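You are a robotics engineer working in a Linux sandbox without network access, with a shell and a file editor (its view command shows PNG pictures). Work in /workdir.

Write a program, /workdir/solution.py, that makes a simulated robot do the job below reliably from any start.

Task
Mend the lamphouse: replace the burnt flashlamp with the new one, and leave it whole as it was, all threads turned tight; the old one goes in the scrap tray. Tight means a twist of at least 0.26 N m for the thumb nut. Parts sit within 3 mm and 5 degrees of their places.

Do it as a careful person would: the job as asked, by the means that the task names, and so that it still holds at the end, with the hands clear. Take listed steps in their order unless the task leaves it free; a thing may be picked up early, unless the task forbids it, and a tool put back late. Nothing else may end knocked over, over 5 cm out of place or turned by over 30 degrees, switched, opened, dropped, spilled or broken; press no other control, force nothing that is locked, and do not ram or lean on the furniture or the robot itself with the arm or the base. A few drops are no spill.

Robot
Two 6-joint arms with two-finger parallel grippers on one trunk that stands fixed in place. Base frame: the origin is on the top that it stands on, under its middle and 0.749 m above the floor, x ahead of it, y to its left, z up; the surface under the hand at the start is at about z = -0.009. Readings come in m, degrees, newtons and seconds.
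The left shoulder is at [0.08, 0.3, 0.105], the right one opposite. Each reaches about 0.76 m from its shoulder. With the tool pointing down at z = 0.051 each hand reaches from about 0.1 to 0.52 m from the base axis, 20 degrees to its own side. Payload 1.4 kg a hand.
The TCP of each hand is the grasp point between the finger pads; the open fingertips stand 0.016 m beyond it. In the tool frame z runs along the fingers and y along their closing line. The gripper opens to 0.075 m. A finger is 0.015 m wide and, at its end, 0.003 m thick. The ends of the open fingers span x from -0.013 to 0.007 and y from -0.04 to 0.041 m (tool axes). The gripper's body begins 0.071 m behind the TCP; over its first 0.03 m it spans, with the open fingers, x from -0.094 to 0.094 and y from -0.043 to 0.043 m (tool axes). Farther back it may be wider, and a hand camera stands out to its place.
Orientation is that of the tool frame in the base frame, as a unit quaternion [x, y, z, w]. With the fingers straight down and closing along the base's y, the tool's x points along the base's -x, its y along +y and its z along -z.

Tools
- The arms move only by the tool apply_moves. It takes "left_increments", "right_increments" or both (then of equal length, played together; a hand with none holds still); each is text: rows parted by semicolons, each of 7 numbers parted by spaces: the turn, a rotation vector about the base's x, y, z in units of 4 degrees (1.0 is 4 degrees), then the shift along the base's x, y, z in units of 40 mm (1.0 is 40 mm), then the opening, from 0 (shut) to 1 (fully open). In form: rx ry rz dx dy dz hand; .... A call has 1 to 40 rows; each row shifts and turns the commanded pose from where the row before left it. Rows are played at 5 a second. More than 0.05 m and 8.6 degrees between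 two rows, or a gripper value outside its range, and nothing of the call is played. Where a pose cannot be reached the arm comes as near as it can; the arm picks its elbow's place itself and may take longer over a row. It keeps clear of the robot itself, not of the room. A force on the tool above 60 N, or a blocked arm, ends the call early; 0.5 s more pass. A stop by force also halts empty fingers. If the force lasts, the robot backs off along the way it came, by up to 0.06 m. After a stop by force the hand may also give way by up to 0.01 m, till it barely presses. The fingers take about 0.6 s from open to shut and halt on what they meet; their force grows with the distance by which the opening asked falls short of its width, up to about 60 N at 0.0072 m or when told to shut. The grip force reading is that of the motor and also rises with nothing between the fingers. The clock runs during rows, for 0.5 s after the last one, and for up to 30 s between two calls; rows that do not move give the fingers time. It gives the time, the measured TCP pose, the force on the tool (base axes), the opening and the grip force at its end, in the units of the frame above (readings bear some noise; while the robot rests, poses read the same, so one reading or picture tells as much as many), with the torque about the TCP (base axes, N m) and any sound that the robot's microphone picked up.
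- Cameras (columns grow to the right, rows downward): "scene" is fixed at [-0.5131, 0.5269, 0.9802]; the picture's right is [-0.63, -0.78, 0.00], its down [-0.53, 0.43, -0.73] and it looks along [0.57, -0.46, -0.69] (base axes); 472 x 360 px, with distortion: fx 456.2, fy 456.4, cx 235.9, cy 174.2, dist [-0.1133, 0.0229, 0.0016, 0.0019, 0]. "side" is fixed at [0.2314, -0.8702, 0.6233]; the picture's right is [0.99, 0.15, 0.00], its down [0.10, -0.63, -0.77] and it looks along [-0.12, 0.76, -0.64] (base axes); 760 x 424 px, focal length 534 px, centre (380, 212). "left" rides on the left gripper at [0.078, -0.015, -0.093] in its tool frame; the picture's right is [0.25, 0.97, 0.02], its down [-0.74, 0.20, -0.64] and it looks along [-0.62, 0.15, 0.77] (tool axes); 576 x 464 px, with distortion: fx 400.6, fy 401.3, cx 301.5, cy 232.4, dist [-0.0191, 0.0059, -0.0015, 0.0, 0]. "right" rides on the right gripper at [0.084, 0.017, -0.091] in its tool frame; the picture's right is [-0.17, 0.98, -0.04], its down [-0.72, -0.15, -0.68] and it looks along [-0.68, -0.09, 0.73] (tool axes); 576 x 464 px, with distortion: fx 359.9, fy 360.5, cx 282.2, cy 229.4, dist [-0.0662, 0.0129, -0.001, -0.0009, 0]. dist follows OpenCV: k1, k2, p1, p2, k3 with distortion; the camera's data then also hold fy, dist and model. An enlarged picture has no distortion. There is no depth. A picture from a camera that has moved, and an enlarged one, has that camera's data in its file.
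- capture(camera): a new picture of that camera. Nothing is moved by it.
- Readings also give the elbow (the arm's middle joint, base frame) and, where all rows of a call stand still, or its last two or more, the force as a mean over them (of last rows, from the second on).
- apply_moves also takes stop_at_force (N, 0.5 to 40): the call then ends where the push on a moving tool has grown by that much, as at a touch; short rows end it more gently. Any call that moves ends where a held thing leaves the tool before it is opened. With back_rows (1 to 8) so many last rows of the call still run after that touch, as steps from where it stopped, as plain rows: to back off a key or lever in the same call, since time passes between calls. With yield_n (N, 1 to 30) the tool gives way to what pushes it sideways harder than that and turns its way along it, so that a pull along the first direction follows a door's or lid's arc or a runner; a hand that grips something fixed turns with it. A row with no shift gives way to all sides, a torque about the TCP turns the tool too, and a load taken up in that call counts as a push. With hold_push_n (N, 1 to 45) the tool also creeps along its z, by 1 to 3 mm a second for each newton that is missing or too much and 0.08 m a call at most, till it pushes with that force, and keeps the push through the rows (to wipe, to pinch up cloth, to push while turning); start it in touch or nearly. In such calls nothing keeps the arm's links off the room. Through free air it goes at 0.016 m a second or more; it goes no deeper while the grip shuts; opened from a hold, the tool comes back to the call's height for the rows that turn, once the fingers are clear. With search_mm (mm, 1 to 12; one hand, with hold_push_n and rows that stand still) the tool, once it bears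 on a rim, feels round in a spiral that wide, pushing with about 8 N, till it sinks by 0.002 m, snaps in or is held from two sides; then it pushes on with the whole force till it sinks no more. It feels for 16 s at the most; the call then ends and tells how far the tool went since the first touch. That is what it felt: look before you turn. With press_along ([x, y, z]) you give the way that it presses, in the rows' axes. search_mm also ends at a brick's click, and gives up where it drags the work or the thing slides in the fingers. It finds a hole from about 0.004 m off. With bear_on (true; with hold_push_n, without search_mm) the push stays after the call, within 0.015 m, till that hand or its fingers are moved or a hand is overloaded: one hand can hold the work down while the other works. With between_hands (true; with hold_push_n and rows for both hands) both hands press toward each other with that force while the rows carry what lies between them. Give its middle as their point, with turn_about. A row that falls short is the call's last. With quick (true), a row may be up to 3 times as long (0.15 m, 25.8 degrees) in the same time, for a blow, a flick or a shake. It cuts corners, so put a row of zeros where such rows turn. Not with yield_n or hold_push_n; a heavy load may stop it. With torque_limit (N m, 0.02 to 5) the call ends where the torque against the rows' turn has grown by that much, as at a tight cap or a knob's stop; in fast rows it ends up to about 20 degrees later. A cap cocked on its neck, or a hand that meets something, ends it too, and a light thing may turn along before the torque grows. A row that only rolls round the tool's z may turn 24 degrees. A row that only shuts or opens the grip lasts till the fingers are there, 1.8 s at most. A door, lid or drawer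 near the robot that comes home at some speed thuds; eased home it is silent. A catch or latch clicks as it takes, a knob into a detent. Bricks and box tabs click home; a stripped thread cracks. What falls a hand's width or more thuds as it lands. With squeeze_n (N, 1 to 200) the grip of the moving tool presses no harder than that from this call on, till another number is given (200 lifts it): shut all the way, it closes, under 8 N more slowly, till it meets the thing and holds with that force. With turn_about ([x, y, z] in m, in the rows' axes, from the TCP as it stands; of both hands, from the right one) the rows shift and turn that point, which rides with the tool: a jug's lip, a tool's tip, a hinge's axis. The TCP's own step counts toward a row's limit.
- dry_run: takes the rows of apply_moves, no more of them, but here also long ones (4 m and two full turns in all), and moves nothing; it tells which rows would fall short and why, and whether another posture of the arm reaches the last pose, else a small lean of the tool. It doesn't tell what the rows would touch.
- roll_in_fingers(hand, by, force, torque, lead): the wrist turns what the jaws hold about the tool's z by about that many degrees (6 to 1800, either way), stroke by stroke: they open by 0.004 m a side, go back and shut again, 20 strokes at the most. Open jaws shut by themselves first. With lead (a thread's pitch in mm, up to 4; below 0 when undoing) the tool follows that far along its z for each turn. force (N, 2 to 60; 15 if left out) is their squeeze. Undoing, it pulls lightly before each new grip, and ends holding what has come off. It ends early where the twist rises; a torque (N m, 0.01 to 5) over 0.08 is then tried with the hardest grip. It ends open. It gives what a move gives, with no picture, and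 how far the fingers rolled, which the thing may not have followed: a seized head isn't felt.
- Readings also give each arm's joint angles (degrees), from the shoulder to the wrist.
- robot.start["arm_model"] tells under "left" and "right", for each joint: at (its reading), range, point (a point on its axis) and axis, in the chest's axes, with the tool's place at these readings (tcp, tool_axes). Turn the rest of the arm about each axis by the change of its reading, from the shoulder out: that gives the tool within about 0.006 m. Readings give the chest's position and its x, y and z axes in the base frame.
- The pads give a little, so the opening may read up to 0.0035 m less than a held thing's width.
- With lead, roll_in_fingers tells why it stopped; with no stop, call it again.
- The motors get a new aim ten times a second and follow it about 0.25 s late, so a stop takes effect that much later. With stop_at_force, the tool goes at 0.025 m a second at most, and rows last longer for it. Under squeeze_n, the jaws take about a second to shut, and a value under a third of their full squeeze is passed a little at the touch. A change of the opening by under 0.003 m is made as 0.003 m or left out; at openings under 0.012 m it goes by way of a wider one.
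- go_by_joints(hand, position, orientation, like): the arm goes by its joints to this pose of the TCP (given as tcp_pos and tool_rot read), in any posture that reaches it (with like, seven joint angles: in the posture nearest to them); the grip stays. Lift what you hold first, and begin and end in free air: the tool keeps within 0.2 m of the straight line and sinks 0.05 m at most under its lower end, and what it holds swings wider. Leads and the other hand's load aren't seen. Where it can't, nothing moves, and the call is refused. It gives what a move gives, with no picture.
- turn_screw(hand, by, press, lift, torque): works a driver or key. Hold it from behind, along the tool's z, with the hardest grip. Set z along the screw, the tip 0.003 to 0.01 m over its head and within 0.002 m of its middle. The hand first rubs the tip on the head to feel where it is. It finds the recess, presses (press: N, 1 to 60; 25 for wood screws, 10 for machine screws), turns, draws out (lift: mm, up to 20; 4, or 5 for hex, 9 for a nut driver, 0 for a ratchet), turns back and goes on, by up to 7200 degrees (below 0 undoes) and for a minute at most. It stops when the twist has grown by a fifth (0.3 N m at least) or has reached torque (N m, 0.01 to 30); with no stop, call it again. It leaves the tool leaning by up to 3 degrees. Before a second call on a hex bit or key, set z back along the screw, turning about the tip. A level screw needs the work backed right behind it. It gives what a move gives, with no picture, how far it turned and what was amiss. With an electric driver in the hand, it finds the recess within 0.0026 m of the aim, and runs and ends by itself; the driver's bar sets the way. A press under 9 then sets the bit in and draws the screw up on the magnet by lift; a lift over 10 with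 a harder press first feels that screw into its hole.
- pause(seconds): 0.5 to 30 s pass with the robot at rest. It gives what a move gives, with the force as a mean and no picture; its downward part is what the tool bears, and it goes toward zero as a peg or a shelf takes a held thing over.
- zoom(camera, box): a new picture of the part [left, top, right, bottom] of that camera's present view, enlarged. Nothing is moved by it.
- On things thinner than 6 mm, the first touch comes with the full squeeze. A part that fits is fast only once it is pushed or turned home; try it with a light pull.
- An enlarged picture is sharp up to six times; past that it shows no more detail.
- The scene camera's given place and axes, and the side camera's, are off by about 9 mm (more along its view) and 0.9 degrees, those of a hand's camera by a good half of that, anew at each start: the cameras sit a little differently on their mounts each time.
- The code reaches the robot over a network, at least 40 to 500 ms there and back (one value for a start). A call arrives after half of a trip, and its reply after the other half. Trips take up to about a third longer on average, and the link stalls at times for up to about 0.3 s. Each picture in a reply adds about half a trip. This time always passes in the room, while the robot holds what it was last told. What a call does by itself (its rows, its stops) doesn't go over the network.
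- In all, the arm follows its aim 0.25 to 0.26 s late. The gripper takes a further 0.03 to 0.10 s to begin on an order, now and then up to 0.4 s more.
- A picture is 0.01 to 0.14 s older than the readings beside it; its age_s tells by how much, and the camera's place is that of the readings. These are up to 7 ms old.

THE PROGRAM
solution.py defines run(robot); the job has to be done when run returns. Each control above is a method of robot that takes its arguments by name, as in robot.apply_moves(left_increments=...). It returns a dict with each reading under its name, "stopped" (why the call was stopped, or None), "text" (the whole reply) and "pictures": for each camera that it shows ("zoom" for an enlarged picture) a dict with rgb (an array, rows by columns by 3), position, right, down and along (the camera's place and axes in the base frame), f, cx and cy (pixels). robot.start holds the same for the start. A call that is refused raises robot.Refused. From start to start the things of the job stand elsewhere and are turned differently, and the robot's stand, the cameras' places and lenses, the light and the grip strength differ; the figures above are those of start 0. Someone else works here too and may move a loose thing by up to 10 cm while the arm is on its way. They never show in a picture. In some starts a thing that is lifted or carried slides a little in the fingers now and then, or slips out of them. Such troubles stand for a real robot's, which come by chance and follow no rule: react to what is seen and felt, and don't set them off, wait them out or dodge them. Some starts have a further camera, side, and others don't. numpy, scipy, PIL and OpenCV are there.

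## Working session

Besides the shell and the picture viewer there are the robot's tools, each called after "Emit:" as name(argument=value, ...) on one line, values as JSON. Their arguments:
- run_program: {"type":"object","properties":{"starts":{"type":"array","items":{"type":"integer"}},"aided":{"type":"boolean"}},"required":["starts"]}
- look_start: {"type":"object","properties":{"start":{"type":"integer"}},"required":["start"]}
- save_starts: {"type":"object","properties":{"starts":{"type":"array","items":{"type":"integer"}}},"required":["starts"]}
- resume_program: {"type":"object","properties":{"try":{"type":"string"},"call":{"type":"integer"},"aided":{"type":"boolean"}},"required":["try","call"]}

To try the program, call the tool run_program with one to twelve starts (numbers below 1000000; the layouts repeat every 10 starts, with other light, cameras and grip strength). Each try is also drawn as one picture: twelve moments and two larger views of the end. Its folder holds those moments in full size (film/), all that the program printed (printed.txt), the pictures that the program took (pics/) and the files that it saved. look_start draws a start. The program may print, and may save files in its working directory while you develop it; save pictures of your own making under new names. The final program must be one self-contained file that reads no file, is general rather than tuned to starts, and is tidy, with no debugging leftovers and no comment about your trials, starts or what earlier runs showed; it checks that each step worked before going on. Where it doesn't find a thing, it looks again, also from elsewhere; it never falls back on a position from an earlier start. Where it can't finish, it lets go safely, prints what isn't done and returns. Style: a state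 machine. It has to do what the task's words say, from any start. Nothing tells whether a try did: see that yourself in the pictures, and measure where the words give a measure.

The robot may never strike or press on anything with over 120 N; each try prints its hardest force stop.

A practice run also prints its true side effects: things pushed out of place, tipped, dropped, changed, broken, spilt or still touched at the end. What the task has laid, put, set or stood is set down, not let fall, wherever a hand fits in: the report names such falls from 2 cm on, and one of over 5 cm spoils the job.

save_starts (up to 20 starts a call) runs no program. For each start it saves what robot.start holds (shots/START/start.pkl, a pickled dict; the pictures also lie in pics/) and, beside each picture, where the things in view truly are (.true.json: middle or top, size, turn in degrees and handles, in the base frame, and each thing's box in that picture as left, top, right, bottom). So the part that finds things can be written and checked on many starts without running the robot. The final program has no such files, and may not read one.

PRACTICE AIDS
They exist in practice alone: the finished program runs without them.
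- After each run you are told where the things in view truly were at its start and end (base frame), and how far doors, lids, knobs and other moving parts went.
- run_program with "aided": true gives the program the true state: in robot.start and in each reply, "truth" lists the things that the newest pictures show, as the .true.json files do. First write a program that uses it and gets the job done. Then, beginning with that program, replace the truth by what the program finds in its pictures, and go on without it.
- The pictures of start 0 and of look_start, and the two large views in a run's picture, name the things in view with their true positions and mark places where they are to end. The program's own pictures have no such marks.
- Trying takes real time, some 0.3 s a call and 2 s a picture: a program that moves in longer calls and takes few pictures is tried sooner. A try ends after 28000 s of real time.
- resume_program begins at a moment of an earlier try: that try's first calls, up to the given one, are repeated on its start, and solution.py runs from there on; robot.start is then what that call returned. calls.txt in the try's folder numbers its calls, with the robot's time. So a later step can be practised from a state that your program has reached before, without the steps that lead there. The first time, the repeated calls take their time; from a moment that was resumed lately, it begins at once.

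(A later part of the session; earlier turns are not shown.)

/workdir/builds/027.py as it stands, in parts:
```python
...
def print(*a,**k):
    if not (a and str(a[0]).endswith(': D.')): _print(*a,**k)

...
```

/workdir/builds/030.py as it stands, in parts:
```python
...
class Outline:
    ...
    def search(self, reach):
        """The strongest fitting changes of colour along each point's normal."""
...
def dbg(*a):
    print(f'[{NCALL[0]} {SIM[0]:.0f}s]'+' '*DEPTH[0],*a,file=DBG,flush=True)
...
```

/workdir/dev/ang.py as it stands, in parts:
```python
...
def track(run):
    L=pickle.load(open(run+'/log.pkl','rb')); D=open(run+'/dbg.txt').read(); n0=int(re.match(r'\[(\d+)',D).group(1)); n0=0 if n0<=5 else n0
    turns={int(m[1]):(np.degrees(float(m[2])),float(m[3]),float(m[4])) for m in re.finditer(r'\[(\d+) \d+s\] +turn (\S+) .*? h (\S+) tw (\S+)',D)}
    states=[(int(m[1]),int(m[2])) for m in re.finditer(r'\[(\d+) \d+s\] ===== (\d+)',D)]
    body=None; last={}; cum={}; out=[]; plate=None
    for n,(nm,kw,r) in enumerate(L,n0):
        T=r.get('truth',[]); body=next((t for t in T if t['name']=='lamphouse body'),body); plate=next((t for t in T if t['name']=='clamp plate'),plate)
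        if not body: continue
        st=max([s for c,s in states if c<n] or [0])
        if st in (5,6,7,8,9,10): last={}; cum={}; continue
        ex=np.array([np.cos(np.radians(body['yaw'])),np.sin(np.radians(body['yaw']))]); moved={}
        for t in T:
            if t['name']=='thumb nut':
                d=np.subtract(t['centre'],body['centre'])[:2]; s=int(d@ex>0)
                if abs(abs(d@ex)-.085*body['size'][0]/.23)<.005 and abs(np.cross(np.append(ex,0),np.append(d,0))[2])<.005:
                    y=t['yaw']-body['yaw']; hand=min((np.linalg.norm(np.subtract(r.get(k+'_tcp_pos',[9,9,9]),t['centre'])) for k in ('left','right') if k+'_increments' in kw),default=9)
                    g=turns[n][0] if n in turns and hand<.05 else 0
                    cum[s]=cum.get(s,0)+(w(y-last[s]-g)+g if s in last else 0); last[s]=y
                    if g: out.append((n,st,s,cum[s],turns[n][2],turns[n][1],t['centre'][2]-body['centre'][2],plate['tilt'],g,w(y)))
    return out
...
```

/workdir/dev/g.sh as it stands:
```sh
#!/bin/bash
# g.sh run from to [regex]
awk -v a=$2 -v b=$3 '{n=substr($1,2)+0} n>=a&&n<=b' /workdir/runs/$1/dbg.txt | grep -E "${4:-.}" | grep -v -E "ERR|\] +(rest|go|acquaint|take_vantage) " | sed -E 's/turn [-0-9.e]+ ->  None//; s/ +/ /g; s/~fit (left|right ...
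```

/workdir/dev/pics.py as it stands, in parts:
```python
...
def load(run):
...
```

```bash
cd /workdir && cat > /tmp/a.py <<'E'
import pickle,sys
L=pickle.load(open('runs/030_start79/log.pkl','rb'))
for n in list(range(726,740))+list(range(864,873)):
    nm,kw,r=L[n]
    print(n,nm,list(kw)[:1] if nm=='apply_moves' else kw.get('camera',''),r.get('left_tcp_pos',''),r.get('right_tcp_pos',''),[t['centre'][:2] for t in r.get('truth',[]) if t['name']=='leaflet'])
E
python3 /tmp/a.py; bash dev/g.sh 030_start92 133 720 "braced|check_stand|angle|TROUBLE|=====|set_str" | sed -E 's/gap.*off/off/; s/check_stand ->//; s/ tilt 0//; s/turn [-0-9.e]+ [0-9]* -> None//' | awk '/angle/{printf "%s ", $0; next}{print}' | cut -c1-150 | head -120
```

```text
726 capture left   [[0.418, 0.113]]
727 capture right   [[0.418, 0.113]]
728 capture scene   [[0.418, 0.113]]
729 dry_run    [[0.418, 0.113]]
730 apply_moves ['left_increments'] [0.1553, 0.4657, 0.1669] [0.2355, -0.1432, 0.3033] [[0.418, 0.113]]
731 go_by_joints  [0.1553, 0.4657, 0.1669] [0.2355, -0.1432, 0.3033] [[0.418, 0.113]]
732 dry_run    [[0.418, 0.113]]
733 apply_moves ['right_increments'] [0.1553, 0.4657, 0.1669] [0.5051, -0.0801, 0.1441] [[0.418, 0.113], [0.624, 0.121]]
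734 go_by_joints  [0.1553, 0.4657, 0.1669] [0.5051, -0.0802, 0.1442] [[0.418, 0.113], [0.624, 0.121]]
735 zoom right   [[0.418, 0.113], [0.624, 0.121]]
736 dry_run    [[0.418, 0.113], [0.624, 0.121]]
737 apply_moves ['right_increments'] [0.1553, 0.4657, 0.1669] [0.4432, -0.223, 0.1662] [[0.418, 0.113], [0.626, 0.118]]
738 go_by_joints  [0.1553, 0.4657, 0.1669] [0.4432, -0.2232, 0.1663] [[0.418, 0.113], [0.626, 0.118]]
739 zoom right   [[0.418, 0.113], [0.626, 0.118]]
864 capture right   [[0.418, 0.113]]
865 capture scene   [[0.418, 0.113]]
866 dry_run    [[0.418, 0.113]]
867 apply_moves ['left_increments'] [0.1548, 0.4658, 0.1679] [0.2334, -0.1437, 0.3062] [[0.418, 0.113]]
868 go_by_joints  [0.1549, 0.4658, 0.1679] [0.2334, -0.1437, 0.3062] [[0.418, 0.113]]
869 dry_run    [[0.418, 0.113]]
870 apply_moves ['right_increments'] [0.1549, 0.4658, 0.1679] [0.5069, -0.0798, 0.144] [[0.418, 0.113], [0.628, 0.124]]
871 go_by_joints  [0.1549, 0.4658, 0.1679] [0.507, -0.0798, 0.1435] [[0.418, 0.113], [0.628, 0.125]]
872 zoom right   [[0.418, 0.113], [0.628, 0.125]]
[133] set_straight -> off [-0.3 0.4 -0.1 0.1 -0. -0.9] ['TRUE [155. 0.] -82.0']
[133] ===== 3 draw the second thumb nut snug failures 0 scale 1.047
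[145]  angle 440 h 1.39 tw -0.00 (0.04 0.11) off [-0.4 -0. 0.1 0.2 -0.1] F [ 0 0 -1] [146]  swing -0.0 ['TRUE [155. 0.] -82.0']
[147]  angle 435 h 1.41 tw 0.02 (0.02 0.18) off [-0.4 0.2 0.5 0.4 -0.2] F [0 1 0] [148]  swing -0.0 ['TRUE [155. 0.] -82.0']
[149] angle 423 h 1.39 tw 0.03 (0.04 0.18) off [-0.5 0.6 0.7 0.4 -0.2] F [ 1 1 -2] [150]  swing -0.1 ['TRUE [155. 0.] -83.0']
[151] angle 411 h 1.34 tw -0.04 (0.00 0.11) off [-1. 0.8 0.8 0.3 -0.2] F [1 1 0] [152]  swing -0.3 ['TRUE [154. 0.] -83.0']
[153] angle 399 h 1.27 tw -0.02 (0.02 0.10) off [-0.9 1.6 0.8 0.1 -0.1] F [1 0 0] [154]  swing -0.4 ['TRUE [154. -1.] -83.0']
[155] angle 387 h 1.20 tw 0.02 (0.05 0.14) off [-0.2 0.9 0.8 0.1 -0. ] F [0 0 2] [156]  swing -0.5 ['TRUE [154. -1.] -83.0']
[157] angle 375 h 1.16 tw -0.01 (0.03 0.09) off [-0.1 0.9 0.5 0.2 0. ] F [ 0 -1 -3] [158]  swing -0.6 ['TRUE [154. -1.] -83.0']
[159] angle 363 h 1.14 tw -0.03 (0.00 0.08) off [-0.1 0.8 0.6 0.3 -0.2] F [0 0 1] [160]  swing -0.6 ['TRUE [154. -1.] -83.0']
[161] angle 351 h 1.10 tw -0.02 (0.04 0.05) off [ 0.5 1. 0.4 0.2 -0. ] F [ 0 -1 1] [162]  swing -0.6 ['TRUE [154. -1.] -83.0']
[163] angle 339 h 1.08 tw 0.01 (0.01 0.14) off [ 0.3 0.6 0.3 0.1 -0.3] F [1 0 1] [164]  swing -0.7 ['TRUE [154. -1.] -83.0']
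[165] angle 327 h 1.05 tw -0.01 (0.04 0.07) off [ 0.4 0.7 0.5 0.1 -0.3] F [ 0 -1 -2] [166]  swing -0.7 ['TRUE [154. -1.] -83.0']
[167] angle 315 h 1.03 tw 0.00 (0.05 0.09) off [ 0.3 0.6 0.6 0.2 -0.2] F [-1 -2 -4] [168]  swing -0.7 ['TRUE [154. -1.] -83.0']
[169] angle 303 h 1.01 tw 0.01 (0.01 0.14) off [0.2 0.5 0.5 0. 0.1] F [-1 0 -2] [170]  swing -0.7 ['TRUE [154. -1.] -83.0']
[171] angle 291 h 1.02 tw 0.01 (0.04 0.12) off [0.1 0.7 0.5 0.1 0.2] F [1 0 2] [172]  swing -0.7 ['TRUE [154. 0.] -83.0']
[173] angle 279 h 0.97 tw -0.00 (0.02 0.13) off [0.2 0.4 0.5 0.1 0.3] F [2 1 4] [174]  swing -0.7 ['TRUE [154. 0.] -83.0']
[175] angle 267 h 0.92 tw -0.01 (0.03 0.09) off [0.4 0.5 0.6 0.3 0.2] F [2 1 0] [176]  swing -0.7 ['TRUE [154. 0.] -83.0']
[177] angle 255 h 0.87 tw -0.01 (0.04 0.08) off [1. 0.7 0.7 0.3 0.2] F [2 0 0] [178]  swing -0.7 ['TRUE [154. 0.] -83.0']
[179] angle 243 h 0.82 tw -0.01 (0.03 0.09) off [ 0.4 0.5 0.5 0.1 -0.1] F [2 2 0] [180]  swing -0.7 ['TRUE [154. 0.] -83.0']
[181] angle 231 h 0.77 tw 0.04 (0.08 0.13) off [ 0.5 0.3 0.5 0.1 -0. ] F [0 2 0] [182]  swing -0.7 ['TRUE [154. 0.] -83.0']
[183] angle 219 h 0.72 tw 0.06 (0.08 0.17) off [ 0.3 0.4 0.6 0.3 -0.1] F [ 0 -1 -2] [184]  swing -0.7 ['TRUE [154. 0.] -83.0']
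[185] angle 207 h 0.68 tw 0.01 (0.01 0.16) off [-0.7 0.8 0.6 0.2 -0.1] F [0 1 0] [186]  swing -0.6 ['TRUE [154. -1.] -83.0']
[187] angle 200 h 0.66 tw 0.01 (0.02 0.15) off [ 0.1 0.1 0.7 0.3 -0.2] F [-1 1 -2] [188]  swing -0.6 ['TRUE [154. -1.] -83.0']
[194] angle 433 h 0.62 tw 0.01 (-0.01 0.16) off [-0. 0.2 -0.2 0.4 -0.1] F [-2 1 0] [195]  swing -0.5 ['TRUE [154. 0.] -83.0']
[196] angle 421 h 0.60 tw 0.02 (0.01 0.17) off [-0.6 0.1 -0.2 0.3 -0.2] F [0 0 1] [197]  swing -0.6 ['TRUE [154. 0.] -83.0']
[198] angle 409 h 0.56 tw 0.03 (0.04 0.18) off [-1.2 0.2 -0.1 0.3 -0.2] F [-1 0 0] [199]  swing -0.6 ['TRUE [154. 0.] -83.0']
[200] angle 397 h 0.51 tw -0.02 (-0.03 0.14) off [-0.6 -0.1 -0.2 0.3 -0.3] F [0 1 0] [201]  swing -0.6 ['TRUE [154. 0.] -83.0']
[202] angle 385 h 0.46 tw 0.02 (0.00 0.20) off [-0.7 0.1 -0.4 0.1 -0.3] F [ 0 -1 -1] [203]  swing -0.6 ['TRUE [154. 0.] -83.0']
[204] angle 373 h 0.43 tw -0.01 (0.04 0.11) off [-0.3 0.8 -0. 0.2 -0.4] F [ 0 -1 0] [205]  swing -0.6 ['TRUE [154. 0.] -83.0']
[206] angle 361 h 0.41 tw -0.01 (-0.01 0.15) off [-0.3 0.6 -0.2 0.4 -0.3] F [1 0 0] [207]  swing -0.5 ['TRUE [154. 0.] -83.0']
[208] angle 349 h 0.39 tw -0.04 (-0.04 0.11) off [-0.3 0.5 -0.4 0.4 -0.5] F [ 1 -1 0] [209]  swing -0.6 ['TRUE [154. -1.] -83.0']
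[210] angle 337 h 0.37 tw -0.02 (0.03 0.09) off [-0.3 0.4 -0.5 0.3 -0.5] F [ 0 -2 0] [211]  swing -0.6 ['TRUE [154. -1.] -83.0']
[212] angle 325 h 0.34 tw -0.02 (0.01 0.10) off [-0.5 0.3 -0.3 0.2 -0.6] F [-1 0 0] [213]  swing -0.6 ['TRUE [154. -1.] -83.0']
[214] angle 313 h 0.32 tw -0.01 (0.03 0.11) off [-0.8 0.4 -0.2 0.1 -0.4] F [-1 0 0] [215]  swing -0.6 ['TRUE [154. -1.] -83.0']
[216] angle 301 h 0.30 tw -0.00 (0.03 0.11) off [-0.6 0.5 -0.3 0.1 0. ] F [0 0 0] [217]  swing -0.6 ['TRUE [154. -1.] -83.0']
[218] angle 289 h 0.25 tw 0.01 (0.04 0.12) off [-0.6 0.6 -0. 0.2 0. ] F [0 1 0] [219]  swing -0.6 ['TRUE [154. -1.] -83.0']
[220] angle 277 h 0.21 tw 0.01 (0.06 0.11) off [-0.5 0.7 0. 0.2 0. ] F [0 2 2] [221]  swing -0.6 ['TRUE [154. -1.] -83.0']
[222] angle 265 h 0.16 tw -0.04 (-0.01 0.07) off [-0.2 0.6 -0.2 0. -0.1] F [ 0 -1 0] [223]  swing -0.6 ['TRUE [154. 0.] -83.0']
[224] angle 253 h 0.12 tw 0.03 (0.03 0.16) off [ 0.4 0.6 -0.2 0.2 -0.1] F [ 0 -1 0] [225]  swing -0.6 ['TRUE [154. 0.] -83.0']
[226] angle 241 h 0.07 tw -0.03 (-0.01 0.10) off [ 0.3 0.4 -0.2 0.3 -0.2] F [ 2 -1 1] [227]  swing -0.7 ['TRUE [154. 0.] -83.0']
[228] angle 229 h 0.02 tw -0.02 (0.02 0.09) off [-0.1 0.3 -0.1 0.1 -0.2] F [1 1 1] [229]  swing -0.7 ['TRUE [154. 0.] -83.0']
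[230] angle 217 h 0.00 tw 0.04 (0.05 0.16) off [-0.2 0.3 0.1 0.1 -0.2] F [ 0 0 -2] [231]  swing -0.7 ['TRUE [154. 0.] -83.0']
[232] angle 205 h -0.00 tw 0.02 (0.05 0.14) off [-0.3 0.4 0.1 0.1 -0.2] F [ 0 -1 -1] [233]  swing -0.6 ['TRUE [154. 0.] -83.0']
[234] angle 200 h 0.00 tw 0.00 (0.03 0.12) off [-0.1 -0.2 0.1 0.3 -0.3] F [-1 -2 1] [235]  swing -0.6 ['TRUE [154. 0.] -83.0']
[242] angle 433 h 0.00 tw -0.00 (0.02 0.13) off [-0.4 -0.3 -0.2 0.2 -0.2] F [0 2 0] [243]  swing -0.6 ['TRUE [154. -1.] -83.0']
[244] angle 421 h -0.00 tw 0.04 (0.00 0.24) off [-0.5 0.4 0.4 0.3 -0.4] F [0 1 0] [245]  swing -0.6 ['TRUE [154. -1.] -83.0']
[246] angle 409 h -0.00 tw 0.05 (0.06 0.19) off [-1. 0.5 0.4 0.3 -0.2] F [ 0 -2 0] [247]  swing -0.7 ['TRUE [154. -1.] -83.0']
[248] angle 397 h 0.00 tw 0.07 (0.09 0.21) off [-0.6 0.3 0.2 0.3 0. ] F [ 1 -2 0] [249]  swing -0.7 ['TRUE [154. -1.] -83.0']
[250] angle 385 h 0.00 tw 0.13 (0.14 0.28) off [-0.7 0.6 0.1 0.3 -0.1] F [1 1 3] [251]  swing -0.8 ['TRUE [154. 0.] -83.0']
[252] angle 380 h -0.00 tw 0.16 (0.20 0.28) off [-1.5 1.3 0.1 0.3 0. ] F [0 0 1] [253]  swing -2.1 ['TRUE [154. 0.] -84.0']
[254] angle 375 h 0.00 tw 0.12 (0.15 0.24) off [-0.8 0.8 0. 0.2 -0. ] F [1 0 0] [255]  swing -2.3 ['TRUE [154. 0.] -85.0']
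[256] angle 370 h 0.00 tw 0.05 (0.10 0.15) off [-1.5 0.9 0.1 0.3 -0.4] F [1 0 0] [257]  swing -2.4 ['TRUE [154. 0.] -85.0']
[258] angle 365 h 0.00 tw -0.03 (-0.01 0.10) off [-2.2 0.5 0.2 0.1 -0.7] F [-1 -1 0] [259]  swing -2.5 ['TRUE [154. 0.] -85.0']
[260] angle 353 h 0.00 tw 0.09 (0.13 0.20) off [-2. 0.8 -0. 0.1 -0.8] F [-2 -1 -1] [261] TROUBLE the lamphouse doesn't stay put as the second thumb nu
[261] ===== 3 draw the second thumb nut snug failures 1 scale 1.045
[294] set_straight 0 -> off [-0.8 -0.1 0.4 0.1 -0.1 -0.3] ['TRUE [155. 0.] -82.0']
[325] braced first_thumb_nut -> right 240..300
[337]  angle 295 h 0.00 tw 0.22 (0.20 0.38) off [1. 0.5 0.3 0.2 0.2] F [1 0 2] [338]  swing -0.2 ['TRUE [154. 0.] -82.0']
[339] angle 290 h 0.00 tw 0.29 (0.29 0.44) off [0.9 0.9 0.7 0.1 0.3] F [ 0 0 -1] [340]  swing -0.3 ['TRUE [154. 0.] -82.0']
[351] ===== 4 tighten the first thumb nut failures 0 scale 1.046
[351] set_straight 0 -> off [-0.7 0.2 0.5 0.1 -0. -0.7] ['TRUE [154. 0.] -82.0']
[367] braced second_thumb_nut -> left 240..300
[381]  angle 295 h 1.22 tw 0.01 (0.04 0.13) off [ 0.7 -0.3 0.7 0.2 0.1] F [0 0 0] [382]  swing 0.0 ['TRUE [154. 0.] -82.0']
[383]  angle 290 h 1.15 tw 0.08 (0.06 0.24) off [ 0.4 -0.5 1. 0.1 0. ] F [-1 0 0] [384]  swing 0.0 ['TRUE [154. 0.] -82.0']
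[385] angle 278 h 1.15 tw 0.07 (0.05 0.25) off [ 0.2 -0.5 0.6 0.2 0.2] F [-2 -1 0] [386]  swing 0.0 ['TRUE [154. 0.] -82.0']
[387] angle 266 h 1.17 tw 0.01 (0.06 0.18) off [ 0.5 -0.6 0.7 0.1 0.3] F [-1 0 0] [388]  swing 0.0 ['TRUE [154. 0.] -82.0']
[389] angle 254 h 1.19 tw -0.01 (0.06 0.16) off [ 0.5 -0.5 0.7 0.1 0.3] F [ 0 -1 0] [390]  swing 0.0 ['TRUE [154. 0.] -82.0']
[391] angle 242 h 1.17 tw 0.01 (0.02 0.23) off [ 0.6 -0.4 0.7 0.4 0.1] F [ 0 -1 2] [392]  swing 0.0 ['TRUE [154. 0.] -82.0']
[398] angle 288 h 1.17 tw -0.04 (0.00 0.14) off [ 0.4 -0.5 0.2 0.2 0.2] F [ 0 -1 -1] [399]  swing 0.0 ['TRUE [154. 0.] -82.0']
[400] angle 276 h 1.16 tw 0.01 (0.05 0.19) off [ 0.4 -0.6 -0.1 0.3 0.6] F [0 1 2] [401]  swing -0.0 ['TRUE [154. 0.] -82.0']
[402] angle 264 h 1.15 tw -0.05 (0.00 0.14) off [ 0.6 -0.6 -0. 0.3 0.7] F [ 0 -1 2] [403]  swing -0.0 ['TRUE [154. 0.] -82.0']
[404] angle 252 h 1.13 tw -0.05 (-0.03 0.14) off [ 0.9 -0.6 0. 0.3 0.4] F [-1 0 0] [405]  swing -0.0 ['TRUE [154. 0.] -82.0']
[406] angle 240 h 1.11 tw -0.02 (0.03 0.14) off [ 0.9 -0.5 0.2 0.2 0.3] F [-1 1 0] [407]  swing -0.0 ['TRUE [154. 0.] -82.0']
[413] angle 288 h 1.11 tw 0.00 (0.06 0.13) off [-0.1 -0.2 -0.2 0.3 -0. ] F [0 0 0] [414]  swing -0.0 ['TRUE [154. 0.] -82.0']
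[415] angle 276 h 1.09 tw 0.05 (0.03 0.25) off [-0. -0.5 -0.1 0.3 0.2] F [ 0 -1 1] [416]  swing -0.0 ['TRUE [154. 0.] -82.0']
[417] angle 264 h 1.07 tw 0.04 (0.06 0.20) off [ 0.3 -0.4 -0.3 0.2 0.2] F [0 0 2] [418]  swing -0.0 ['TRUE [154. 0.] -82.0']
[419] angle 252 h 1.05 tw 0.01 (0.03 0.19) off [ 0.2 -0.5 -0. 0.4 0.1] F [1 1 2] [420]  swing -0.1 ['TRUE [154. 0.] -82.0']
[421] angle 240 h 1.02 tw -0.02 (0.02 0.15) off [ 0.3 -0.5 0.1 0.4 0.1] F [0 0 3] [422]  swing -0.0 ['TRUE [154. 0.] -82.0']
[428] angle 288 h 1.01 tw 0.02 (0.08 0.15) off [ 0.5 -0.1 -0.6 0.2 0.2] F [0 1 2] [429]  swing -0.0 ['TRUE [154. 0.] -82.0']
[430] angle 276 h 0.99 tw 0.02 (0.05 0.19) off [ 0.6 -0.6 -0.7 0.3 0.3] F [2 0 3] [431]  swing -0.0 ['TRUE [154. 0.] -82.0']
[432] angle 264 h 0.96 tw 0.06 (0.10 0.21) off [ 0.7 -0.5 -0.8 0.3 0.3] F [-2 0 0] [433]  swing -0.0 ['TRUE [154. 0.] -82.0']
[434] angle 252 h 0.95 tw 0.03 (0.08 0.19) off [ 0.8 -0.2 -0.9 0.5 0.2] F [0 0 0] [435]  swing -0.0 ['TRUE [154. 0.] -82.0']
[436] angle 240 h 0.93 tw -0.00 (0.06 0.17) off [ 1. -0.4 -0.8 0.5 -0. ] F [0 1 0] [437]  swing -0.0 ['TRUE [154. 0.] -82.0']
[443] angle 288 h 0.91 tw -0.06 (0.00 0.11) off [ 0.4 -0.3 0.2 0.2 0.3] F [-1 -1 0] [444]  swing 0.0 ['TRUE [154. 0.] -82.0']
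[445] angle 276 h 0.89 tw -0.01 (0.04 0.15) off [ 0.1 -0.3 0.2 0.5 0.6] F [ 0 -2 0] [446]  swing -0.0 ['TRUE [154. 0.] -82.0']
[447] angle 264 h 0.87 tw -0.03 (-0.02 0.17) off [ 0.6 -0.3 0.3 0.5 0.6] F [0 0 2] [448]  swing -0.0 ['TRUE [154. 0.] -82.0']
[449] angle 252 h 0.85 tw 0.02 (0.10 0.15) off [ 0.4 -0.5 0.2 0.4 0.5] F [ 1 -2 3] [450]  swing -0.0 ['TRUE [154. 0.] -82.0']
[451] angle 240 h 0.82 tw 0.02 (0.09 0.16) off [ 0.8 -0.2 0.1 0.4 0.2] F [-1 1 -1] [452]  swing -0.0 ['TRUE [154. 0.] -82.0']
[458] angle 288 h 0.81 tw -0.03 (0.03 0.12) off [ 0.8 -0.3 -0.4 0.3 0.1] F [0 1 2] [459]  swing 0.1 ['TRUE [154. 0.] -82.0']
[460] angle 276 h 0.79 tw -0.04 (-0.01 0.14) off [ 0.1 -0.4 -0.3 0.3 0.3] F [-1 -2 1] [461]  swing 0.1 ['TRUE [154. 0.] -82.0']
[462] angle 264 h 0.76 tw -0.01 (0.02 0.16) off [ 0.2 -0.3 -0.3 0.3 0.4] F [-1 0 0] [463]  swing 0.2 ['TRUE [154. 1.] -82.0']
[464] angle 252 h 0.74 tw 0.01 (0.05 0.17) off [ 0.8 -0.5 -0.5 0.4 0.2] F [2 0 3] [465]  swing 0.2 ['TRUE [154. 1.] -82.0']
[466] angle 240 h 0.72 tw 0.02 (0.04 0.21) off [ 0.7 -0.4 -0.4 0.5 -0.1] F [-1 0 0] [467]  swing 0.2 ['TRUE [154. 1.] -82.0']
[474] angle 288 h 0.70 tw 0.04 (0.06 0.23) off [-0.5 -0.2 0.7 0.3 -0.2] F [ 0 -1 0] [475]  swing 0.3 ['TRUE [154. 1.] -82.0']
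[476] angle 276 h 0.68 tw 0.06 (0.06 0.27) off [-1.1 -0.3 0.7 0.4 -0.2] F [ 0 -3 0] [477]  swing 0.3 ['TRUE [154. 1.] -82.0']
[478] angle 264 h 0.65 tw 0.03 (0.05 0.22) off [-0.8 -0.3 0.5 0.5 -0.2] F [ 0 -1 2] [479]  swing 0.3 ['TRUE [154. 1.] -82.0']
[480] angle 252 h 0.63 tw 0.04 (0.04 0.26) off [-0.5 -0.5 0.8 0.6 -0.3] F [-1 -1 1] [481]  swing 0.3 ['TRUE [154. 1.] -82.0']
[482] angle 240 h 0.60 tw 0.02 (0.06 0.19) off [-0.6 -0.4 0.8 0.4 -0.2] F [ 0 -2 1] [483]  swing 0.3 ['TRUE [154. 1.] -82.0']
[489] angle 288 h 0.59 tw 0.01 (0.08 0.16) off [-0. -0.1 -0.2 0.4 0.1] F [ 0 -1 1] [490]  swing 0.3 ['TRUE [154. 1.] -82.0']
[491] angle 276 h 0.57 tw 0.00 (0.04 0.18) off [-0.3 -0.1 -0.3 0.3 0.2] F [-2 -1 0] [492]  swing 0.4 ['TRUE [154. 1.] -82.0']
[493] angle 264 h 0.54 tw 0.01 (0.05 0.19) off [ 0.4 -0.1 -0.3 0.4 0.2] F [-1 0 2] [494]  swing 0.4 ['TRUE [154. 1.] -82.0']
[495] angle 252 h 0.52 tw -0.00 (0.08 0.14) off [ 0.4 -0.1 -0.2 0.5 0.3] F [0 0 2] [496]  swing 0.3 ['TRUE [154. 1.] -82.0']
[497] angle 240 h 0.50 tw 0.01 (0.07 0.16) off [ 0.4 -0.2 -0.4 0.5 0. ] F [-2 0 1] [498]  swing 0.3 ['TRUE [154. 1.] -82.0']
[504] angle 288 h 0.49 tw -0.01 (-0.02 0.22) off [ 0.5 -0.5 0.5 0.3 0.1] F [-1 -2 0] [505]  swing 0.4 ['TRUE [154. 1.] -82.0']
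[506] angle 276 h 0.46 tw 0.01 (0.06 0.18) off [ 0. -0.4 0.3 0.2 0.3] F [-1 0 0] [507]  swing 0.4 ['TRUE [154. 1.] -82.0']
[508] angle 264 h 0.43 tw 0.03 (0.04 0.24) off [ 0.7 -0.2 0.4 0.4 0.4] F [ 0 -2 -2] [509]  swing 0.4 ['TRUE [154. 1.] -82.0']
[510] angle 252 h 0.41 tw 0.04 (0.06 0.24) off [ 0.6 -0.5 0.4 0.5 0.3] F [-1 -2 1] [511]  swing 0.4 ['TRUE [154. 1.] -82.0']
[512] angle 240 h 0.39 tw 0.04 (0.07 0.23) off [ 0.7 -0.6 0.3 0.5 0.1] F [-1 -1 0] [513]  swing 0.4 ['TRUE [154. 1.] -82.0']
[519] angle 288 h 0.37 tw 0.07 (0.10 0.26) off [ 0.8 -0.4 -0.1 0.2 0.2] F [ 0 -2 1] [520]  swing 0.4 ['TRUE [154. 1.] -82.0']
[521] angle 276 h 0.34 tw 0.02 (0.01 0.25) off [ 0.6 -0.3 -0.1 0.4 0.4] F [-1 -2 0] [522]  swing 0.4 ['TRUE [154. 1.] -82.0']
[523] angle 264 h 0.32 tw 0.04 (0.05 0.25) off [ 0.6 -0.3 0.1 0.3 0.5] F [-2 -2 0] [524]  swing 0.4 ['TRUE [154. 1.] -82.0']
[525] angle 252 h 0.29 tw 0.05 (0.09 0.25) off [ 0.7 -0.8 0.1 0.3 0.5] F [-1 -2 0] [526]  swing 0.4 ['TRUE [154. 1.] -82.0']
[527] angle 240 h 0.27 tw 0.05 (0.06 0.26) off [ 0.9 -0.8 0.1 0.3 0.5] F [-2 -1 1] [528]  swing 0.4 ['TRUE [154. 1.] -82.0']
[534] angle 288 h 0.25 tw -0.01 (0.07 0.15) off [-0.2 -0.5 0.2 0.2 0.2] F [-1 0 0] [535]  swing 0.4 ['TRUE [154. 1.] -82.0']
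[536] angle 276 h 0.23 tw 0.05 (0.10 0.23) off [-0. -0.2 0.1 0.3 0.4] F [-3 -1 0] [537]  swing 0.4 ['TRUE [154. 1.] -82.0']
[538] angle 264 h 0.20 tw 0.10 (0.15 0.28) off [ 0.2 -0.3 0.1 0.4 0.2] F [-2 -2 0] [539]  swing 0.4 ['TRUE [154. 1.] -82.0']
[540] angle 259 h 0.20 tw 0.05 (0.07 0.26) off [ 0.2 -0.6 -0.1 0.6 0.3] F [-1 -2 2] [541]  swing 0.4 ['TRUE [154. 1.] -82.0']
[542] angle 254 h 0.19 tw 0.08 (0.11 0.28) off [ 0.6 -0.5 0.1 0.6 0.2] F [-2 -1 3] [543]  swing 0.4 ['TRUE [154. 1.] -82.0']
[544] angle 242 h 0.17 tw 0.08 (0.12 0.28) off [ 0.5 -0.5 0.2 0.6 0. ] F [-1 -1 1] [545]  swing 0.4 ['TRUE [154. 1.] -82.0']
```

```bash
cd /workdir && cat > dev/sw.py <<'E'
# python3 dev/sw.py 'run*' : per draw_to: mode, steps, last twists, worst swing
import glob,re,sys
for f in sorted(glob.glob('/workdir/runs/'+sys.argv[1]+'/dbg.txt')):
    out=[]; tw=[]; sw=[]; mode=''
    def flush():
        global tw,sw
        if sw: out.append(f"{mode}{len(sw)}[{' '.join(t.lstrip('0') for t in tw[-2:])}]{min(sw):.0f}")
        tw=[];sw=[]
    for l in open(f):
        if '=====' in l: flush(); out.append('|')
        elif re.search(r'\] +(alone|braced) ',l): flush(); mode=('a' if 'alone' in l else 'B' if mode!='a!' else 'w')+('!' if re.search(r'\]  +alone',l) else '')
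        elif re.search(r'\] +turn ',l): tw.append(re.search(r'tw (\S+)',l).group(1))
        elif 'check_stand' in l: sw.append(float(re.search(r'swing (\S+)',l).group(1)))
        elif 'TROUBLE' in l and 'nowhere' not in l: flush(); out.append('T!')
        elif 'drag' in l: out.append('S')
    print(f.split('/')[-2][-2:],re.sub(r'(\| )+','| ',' '.join(out)))
E
python3 dev/sw.py '030*'; n=$(grep -m1 "can't reach" runs/030_start93/dbg.txt | sed -E 's/\[([0-9]+).*/\1/'); bash dev/g.sh 030_start93 $((n-3)) $n; grep -m3 -B3 "out of reach" runs/030_start81/dbg.txt | cut -c1-220 | head -12
```

```text
63 | S | S | a9[.18 .21]-0 | a56[.77 .93]-0 T! | B2[.59 1.12]-2 | B2[.40 .66]-3 | S B3[.79 1.33]-2 B2[.50 .91]-0 | S | S | B2[.53 .99]-2 B2[.57 .90]-0 | |
79 | S | S | a26[.17 .21]-0 | a16[.38 .44]-1 T! | B2[.36 .53]-0 | B4[.33 .51]-1 | B3[.54 .57]-0 B2[.36 .51]-0 | S | S | B18[.40 .60]-1 B4[.48 .73]-3 | |
81 | S | a42[.16 .18]-0 | a9[.40 .44]-0 | a11[.41 .50]-0 | a2[.42 .53]-0 a3[.42 .51]-0 | T! | S | a2[.43 .56]-0 a5[.37 .43]-0 | |
85 | S | S | a22[.15 .22]-0 | a10[.29 .28]-1 T! | B2[.32 .43]-0 | B6[.40 .43]-0 | B2[.40 .48]-0 B6[.50 .59]-1 B3[.51 .57]-0 | S | S | B4[.50 .61]-0 B2[.35 .45]-0 | |
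86 | S | S | a31[.21 .29]-0 | a9[.41 .45]-2 | a3[.39 .41]-1 T! | B2[.37 .49]-2 | B2[.42 .60]-0 B2[.38 .53]-2 | S | S | B2[.50 .49]-0 B2[.43 .57]-0 | T! |
87 | T! S | S | a49[.08 .20]-0 | a9[.46 .48]-0 | a7[.37 .45]-0 | a2[.42 .52]-0 a2[.41 .53]-0 | S | a4[.56 .70]-0 a4[.55 .64]-0 | |
88 | S | S | a25[.09 .25]-0 | a58[.36 .45]0 | a5[.39 .51]-0 | a2[.40 .54]-0 a6[.38 .50]-0 a3[.46 .63]-0 | S | S | a3[.49 .60]-0 a6[.40 .48]-0 a4[.51 .70]0 | |
90 | S | a40[.12 .19]-0 | a50[.36 .44]-0 | a15[.42 .44]-0 | a2[.43 .45]-0 a5[.39 .48]-0 | S | S | a16[.42 .47]-0 a6[.53 .61]-0 a2[.45 .43]0 | |
91 | S | S | a43[.16 .21]-0 | a9[.38 .47]-0 | a6[.41 .46]-1 | a2[.33 .49]-2 a6[.39 .47]-1 a1[.43 .50]-0 T! | S B3[.54 .60]-0 w2[.39 .55]-0 | T! S | S | B2[.40 .63]-0 w2[.48 .57]-0 | T! | |
92 | S | S | a52[-0.03 .09]-2 T! | S B2[.22 .29]-0 | B59[.37 .72]-1 | B2[.38 .54]-1 | B3[.33 .55]-1 B2[.41 .54]-1 | S | S | B4[.57 .78]-2 B2[.42 .52]-0 | |
93 | S | S | a9[.17 .19]-0 | a44[.02 -0.01]-2 T! | a12[.47 .54]-0 T! | B2[.61 1.05]-2 | B2[.55 .81]-2 | S B3[.79 1.25]-2 B2[.50 .91]-2 | S | S | B3[.78 1.28]-4 B2[.53 .80]-2 | |
94 | S | S | a22[.15 .25]-0 | a23[.40 .45]-0 | a3[.30 .37]-2 T! | B2[.46 .44]-0 | B2[.42 .59]-0 B2[.44 .50]-0 | S | S | B21[.40 .50]-0 B21[.36 .44]-1 B2[.47 .65]-0 | |
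[290] angle 135 h 0.39 tw 0.02 (0.01 0.25) gap 28.1 off [ 1. 0.1 -0.7 0.1 0.2] F [ 1 3 -1]
[291] ~ 0.81 z=2.2 d=0.6mm/0.1 | house=0.75/84 hood=0.34/7 plate=0.69/48 nut=0.88/19 nut=0.88/8
[291] check_stand -> swing -2.1 ['TRUE [164. 121.] -103.0 tilt 0']
[292] angle 123 h 0.37 tw -0.01 (0.02 0.19) gap 28.1 off [ 0.5 0. -0.7 0.2 0.3] F [ 0 1 -3]
[293] ~ 0.78 z=1.6 d=0.2mm/0.2 | house=0.70/86 hood=0.54/9 plate=0.84/59 nut=0.89/19 nut=0.91/18
[293] check_stand -> swing -2.1 ['TRUE [164. 121.] -103.0 tilt 0']
[293] TROUBLE the left hand can't reach
[293] ===== 4 tighten the first thumb nut failures 1 scale 1.070
[293] back_off L
[345 320s]   ~fit left 0.87 z=1.1 d=0.2mm/0.1 | house=0.87/56 plate=0.79/46 nut=0.90/17 nut=0.93/20
[349 324s]   settle L ->  [ 0.3  0.5  0.5 -0.1  0.1 -0.3]
[350 326s]  clasp L clamp_plate ->  gap 40.3 of 40.3
[364 339s]   ! apply_moves {'left hand out of reach, approached as far as the arm can': "row 1 (row 1: the arm would meet the robot's body; short by 0.005 m and 2.0 degrees)"}
[364 339s]   TROUBLE the left hand was stopped: out of reach
```

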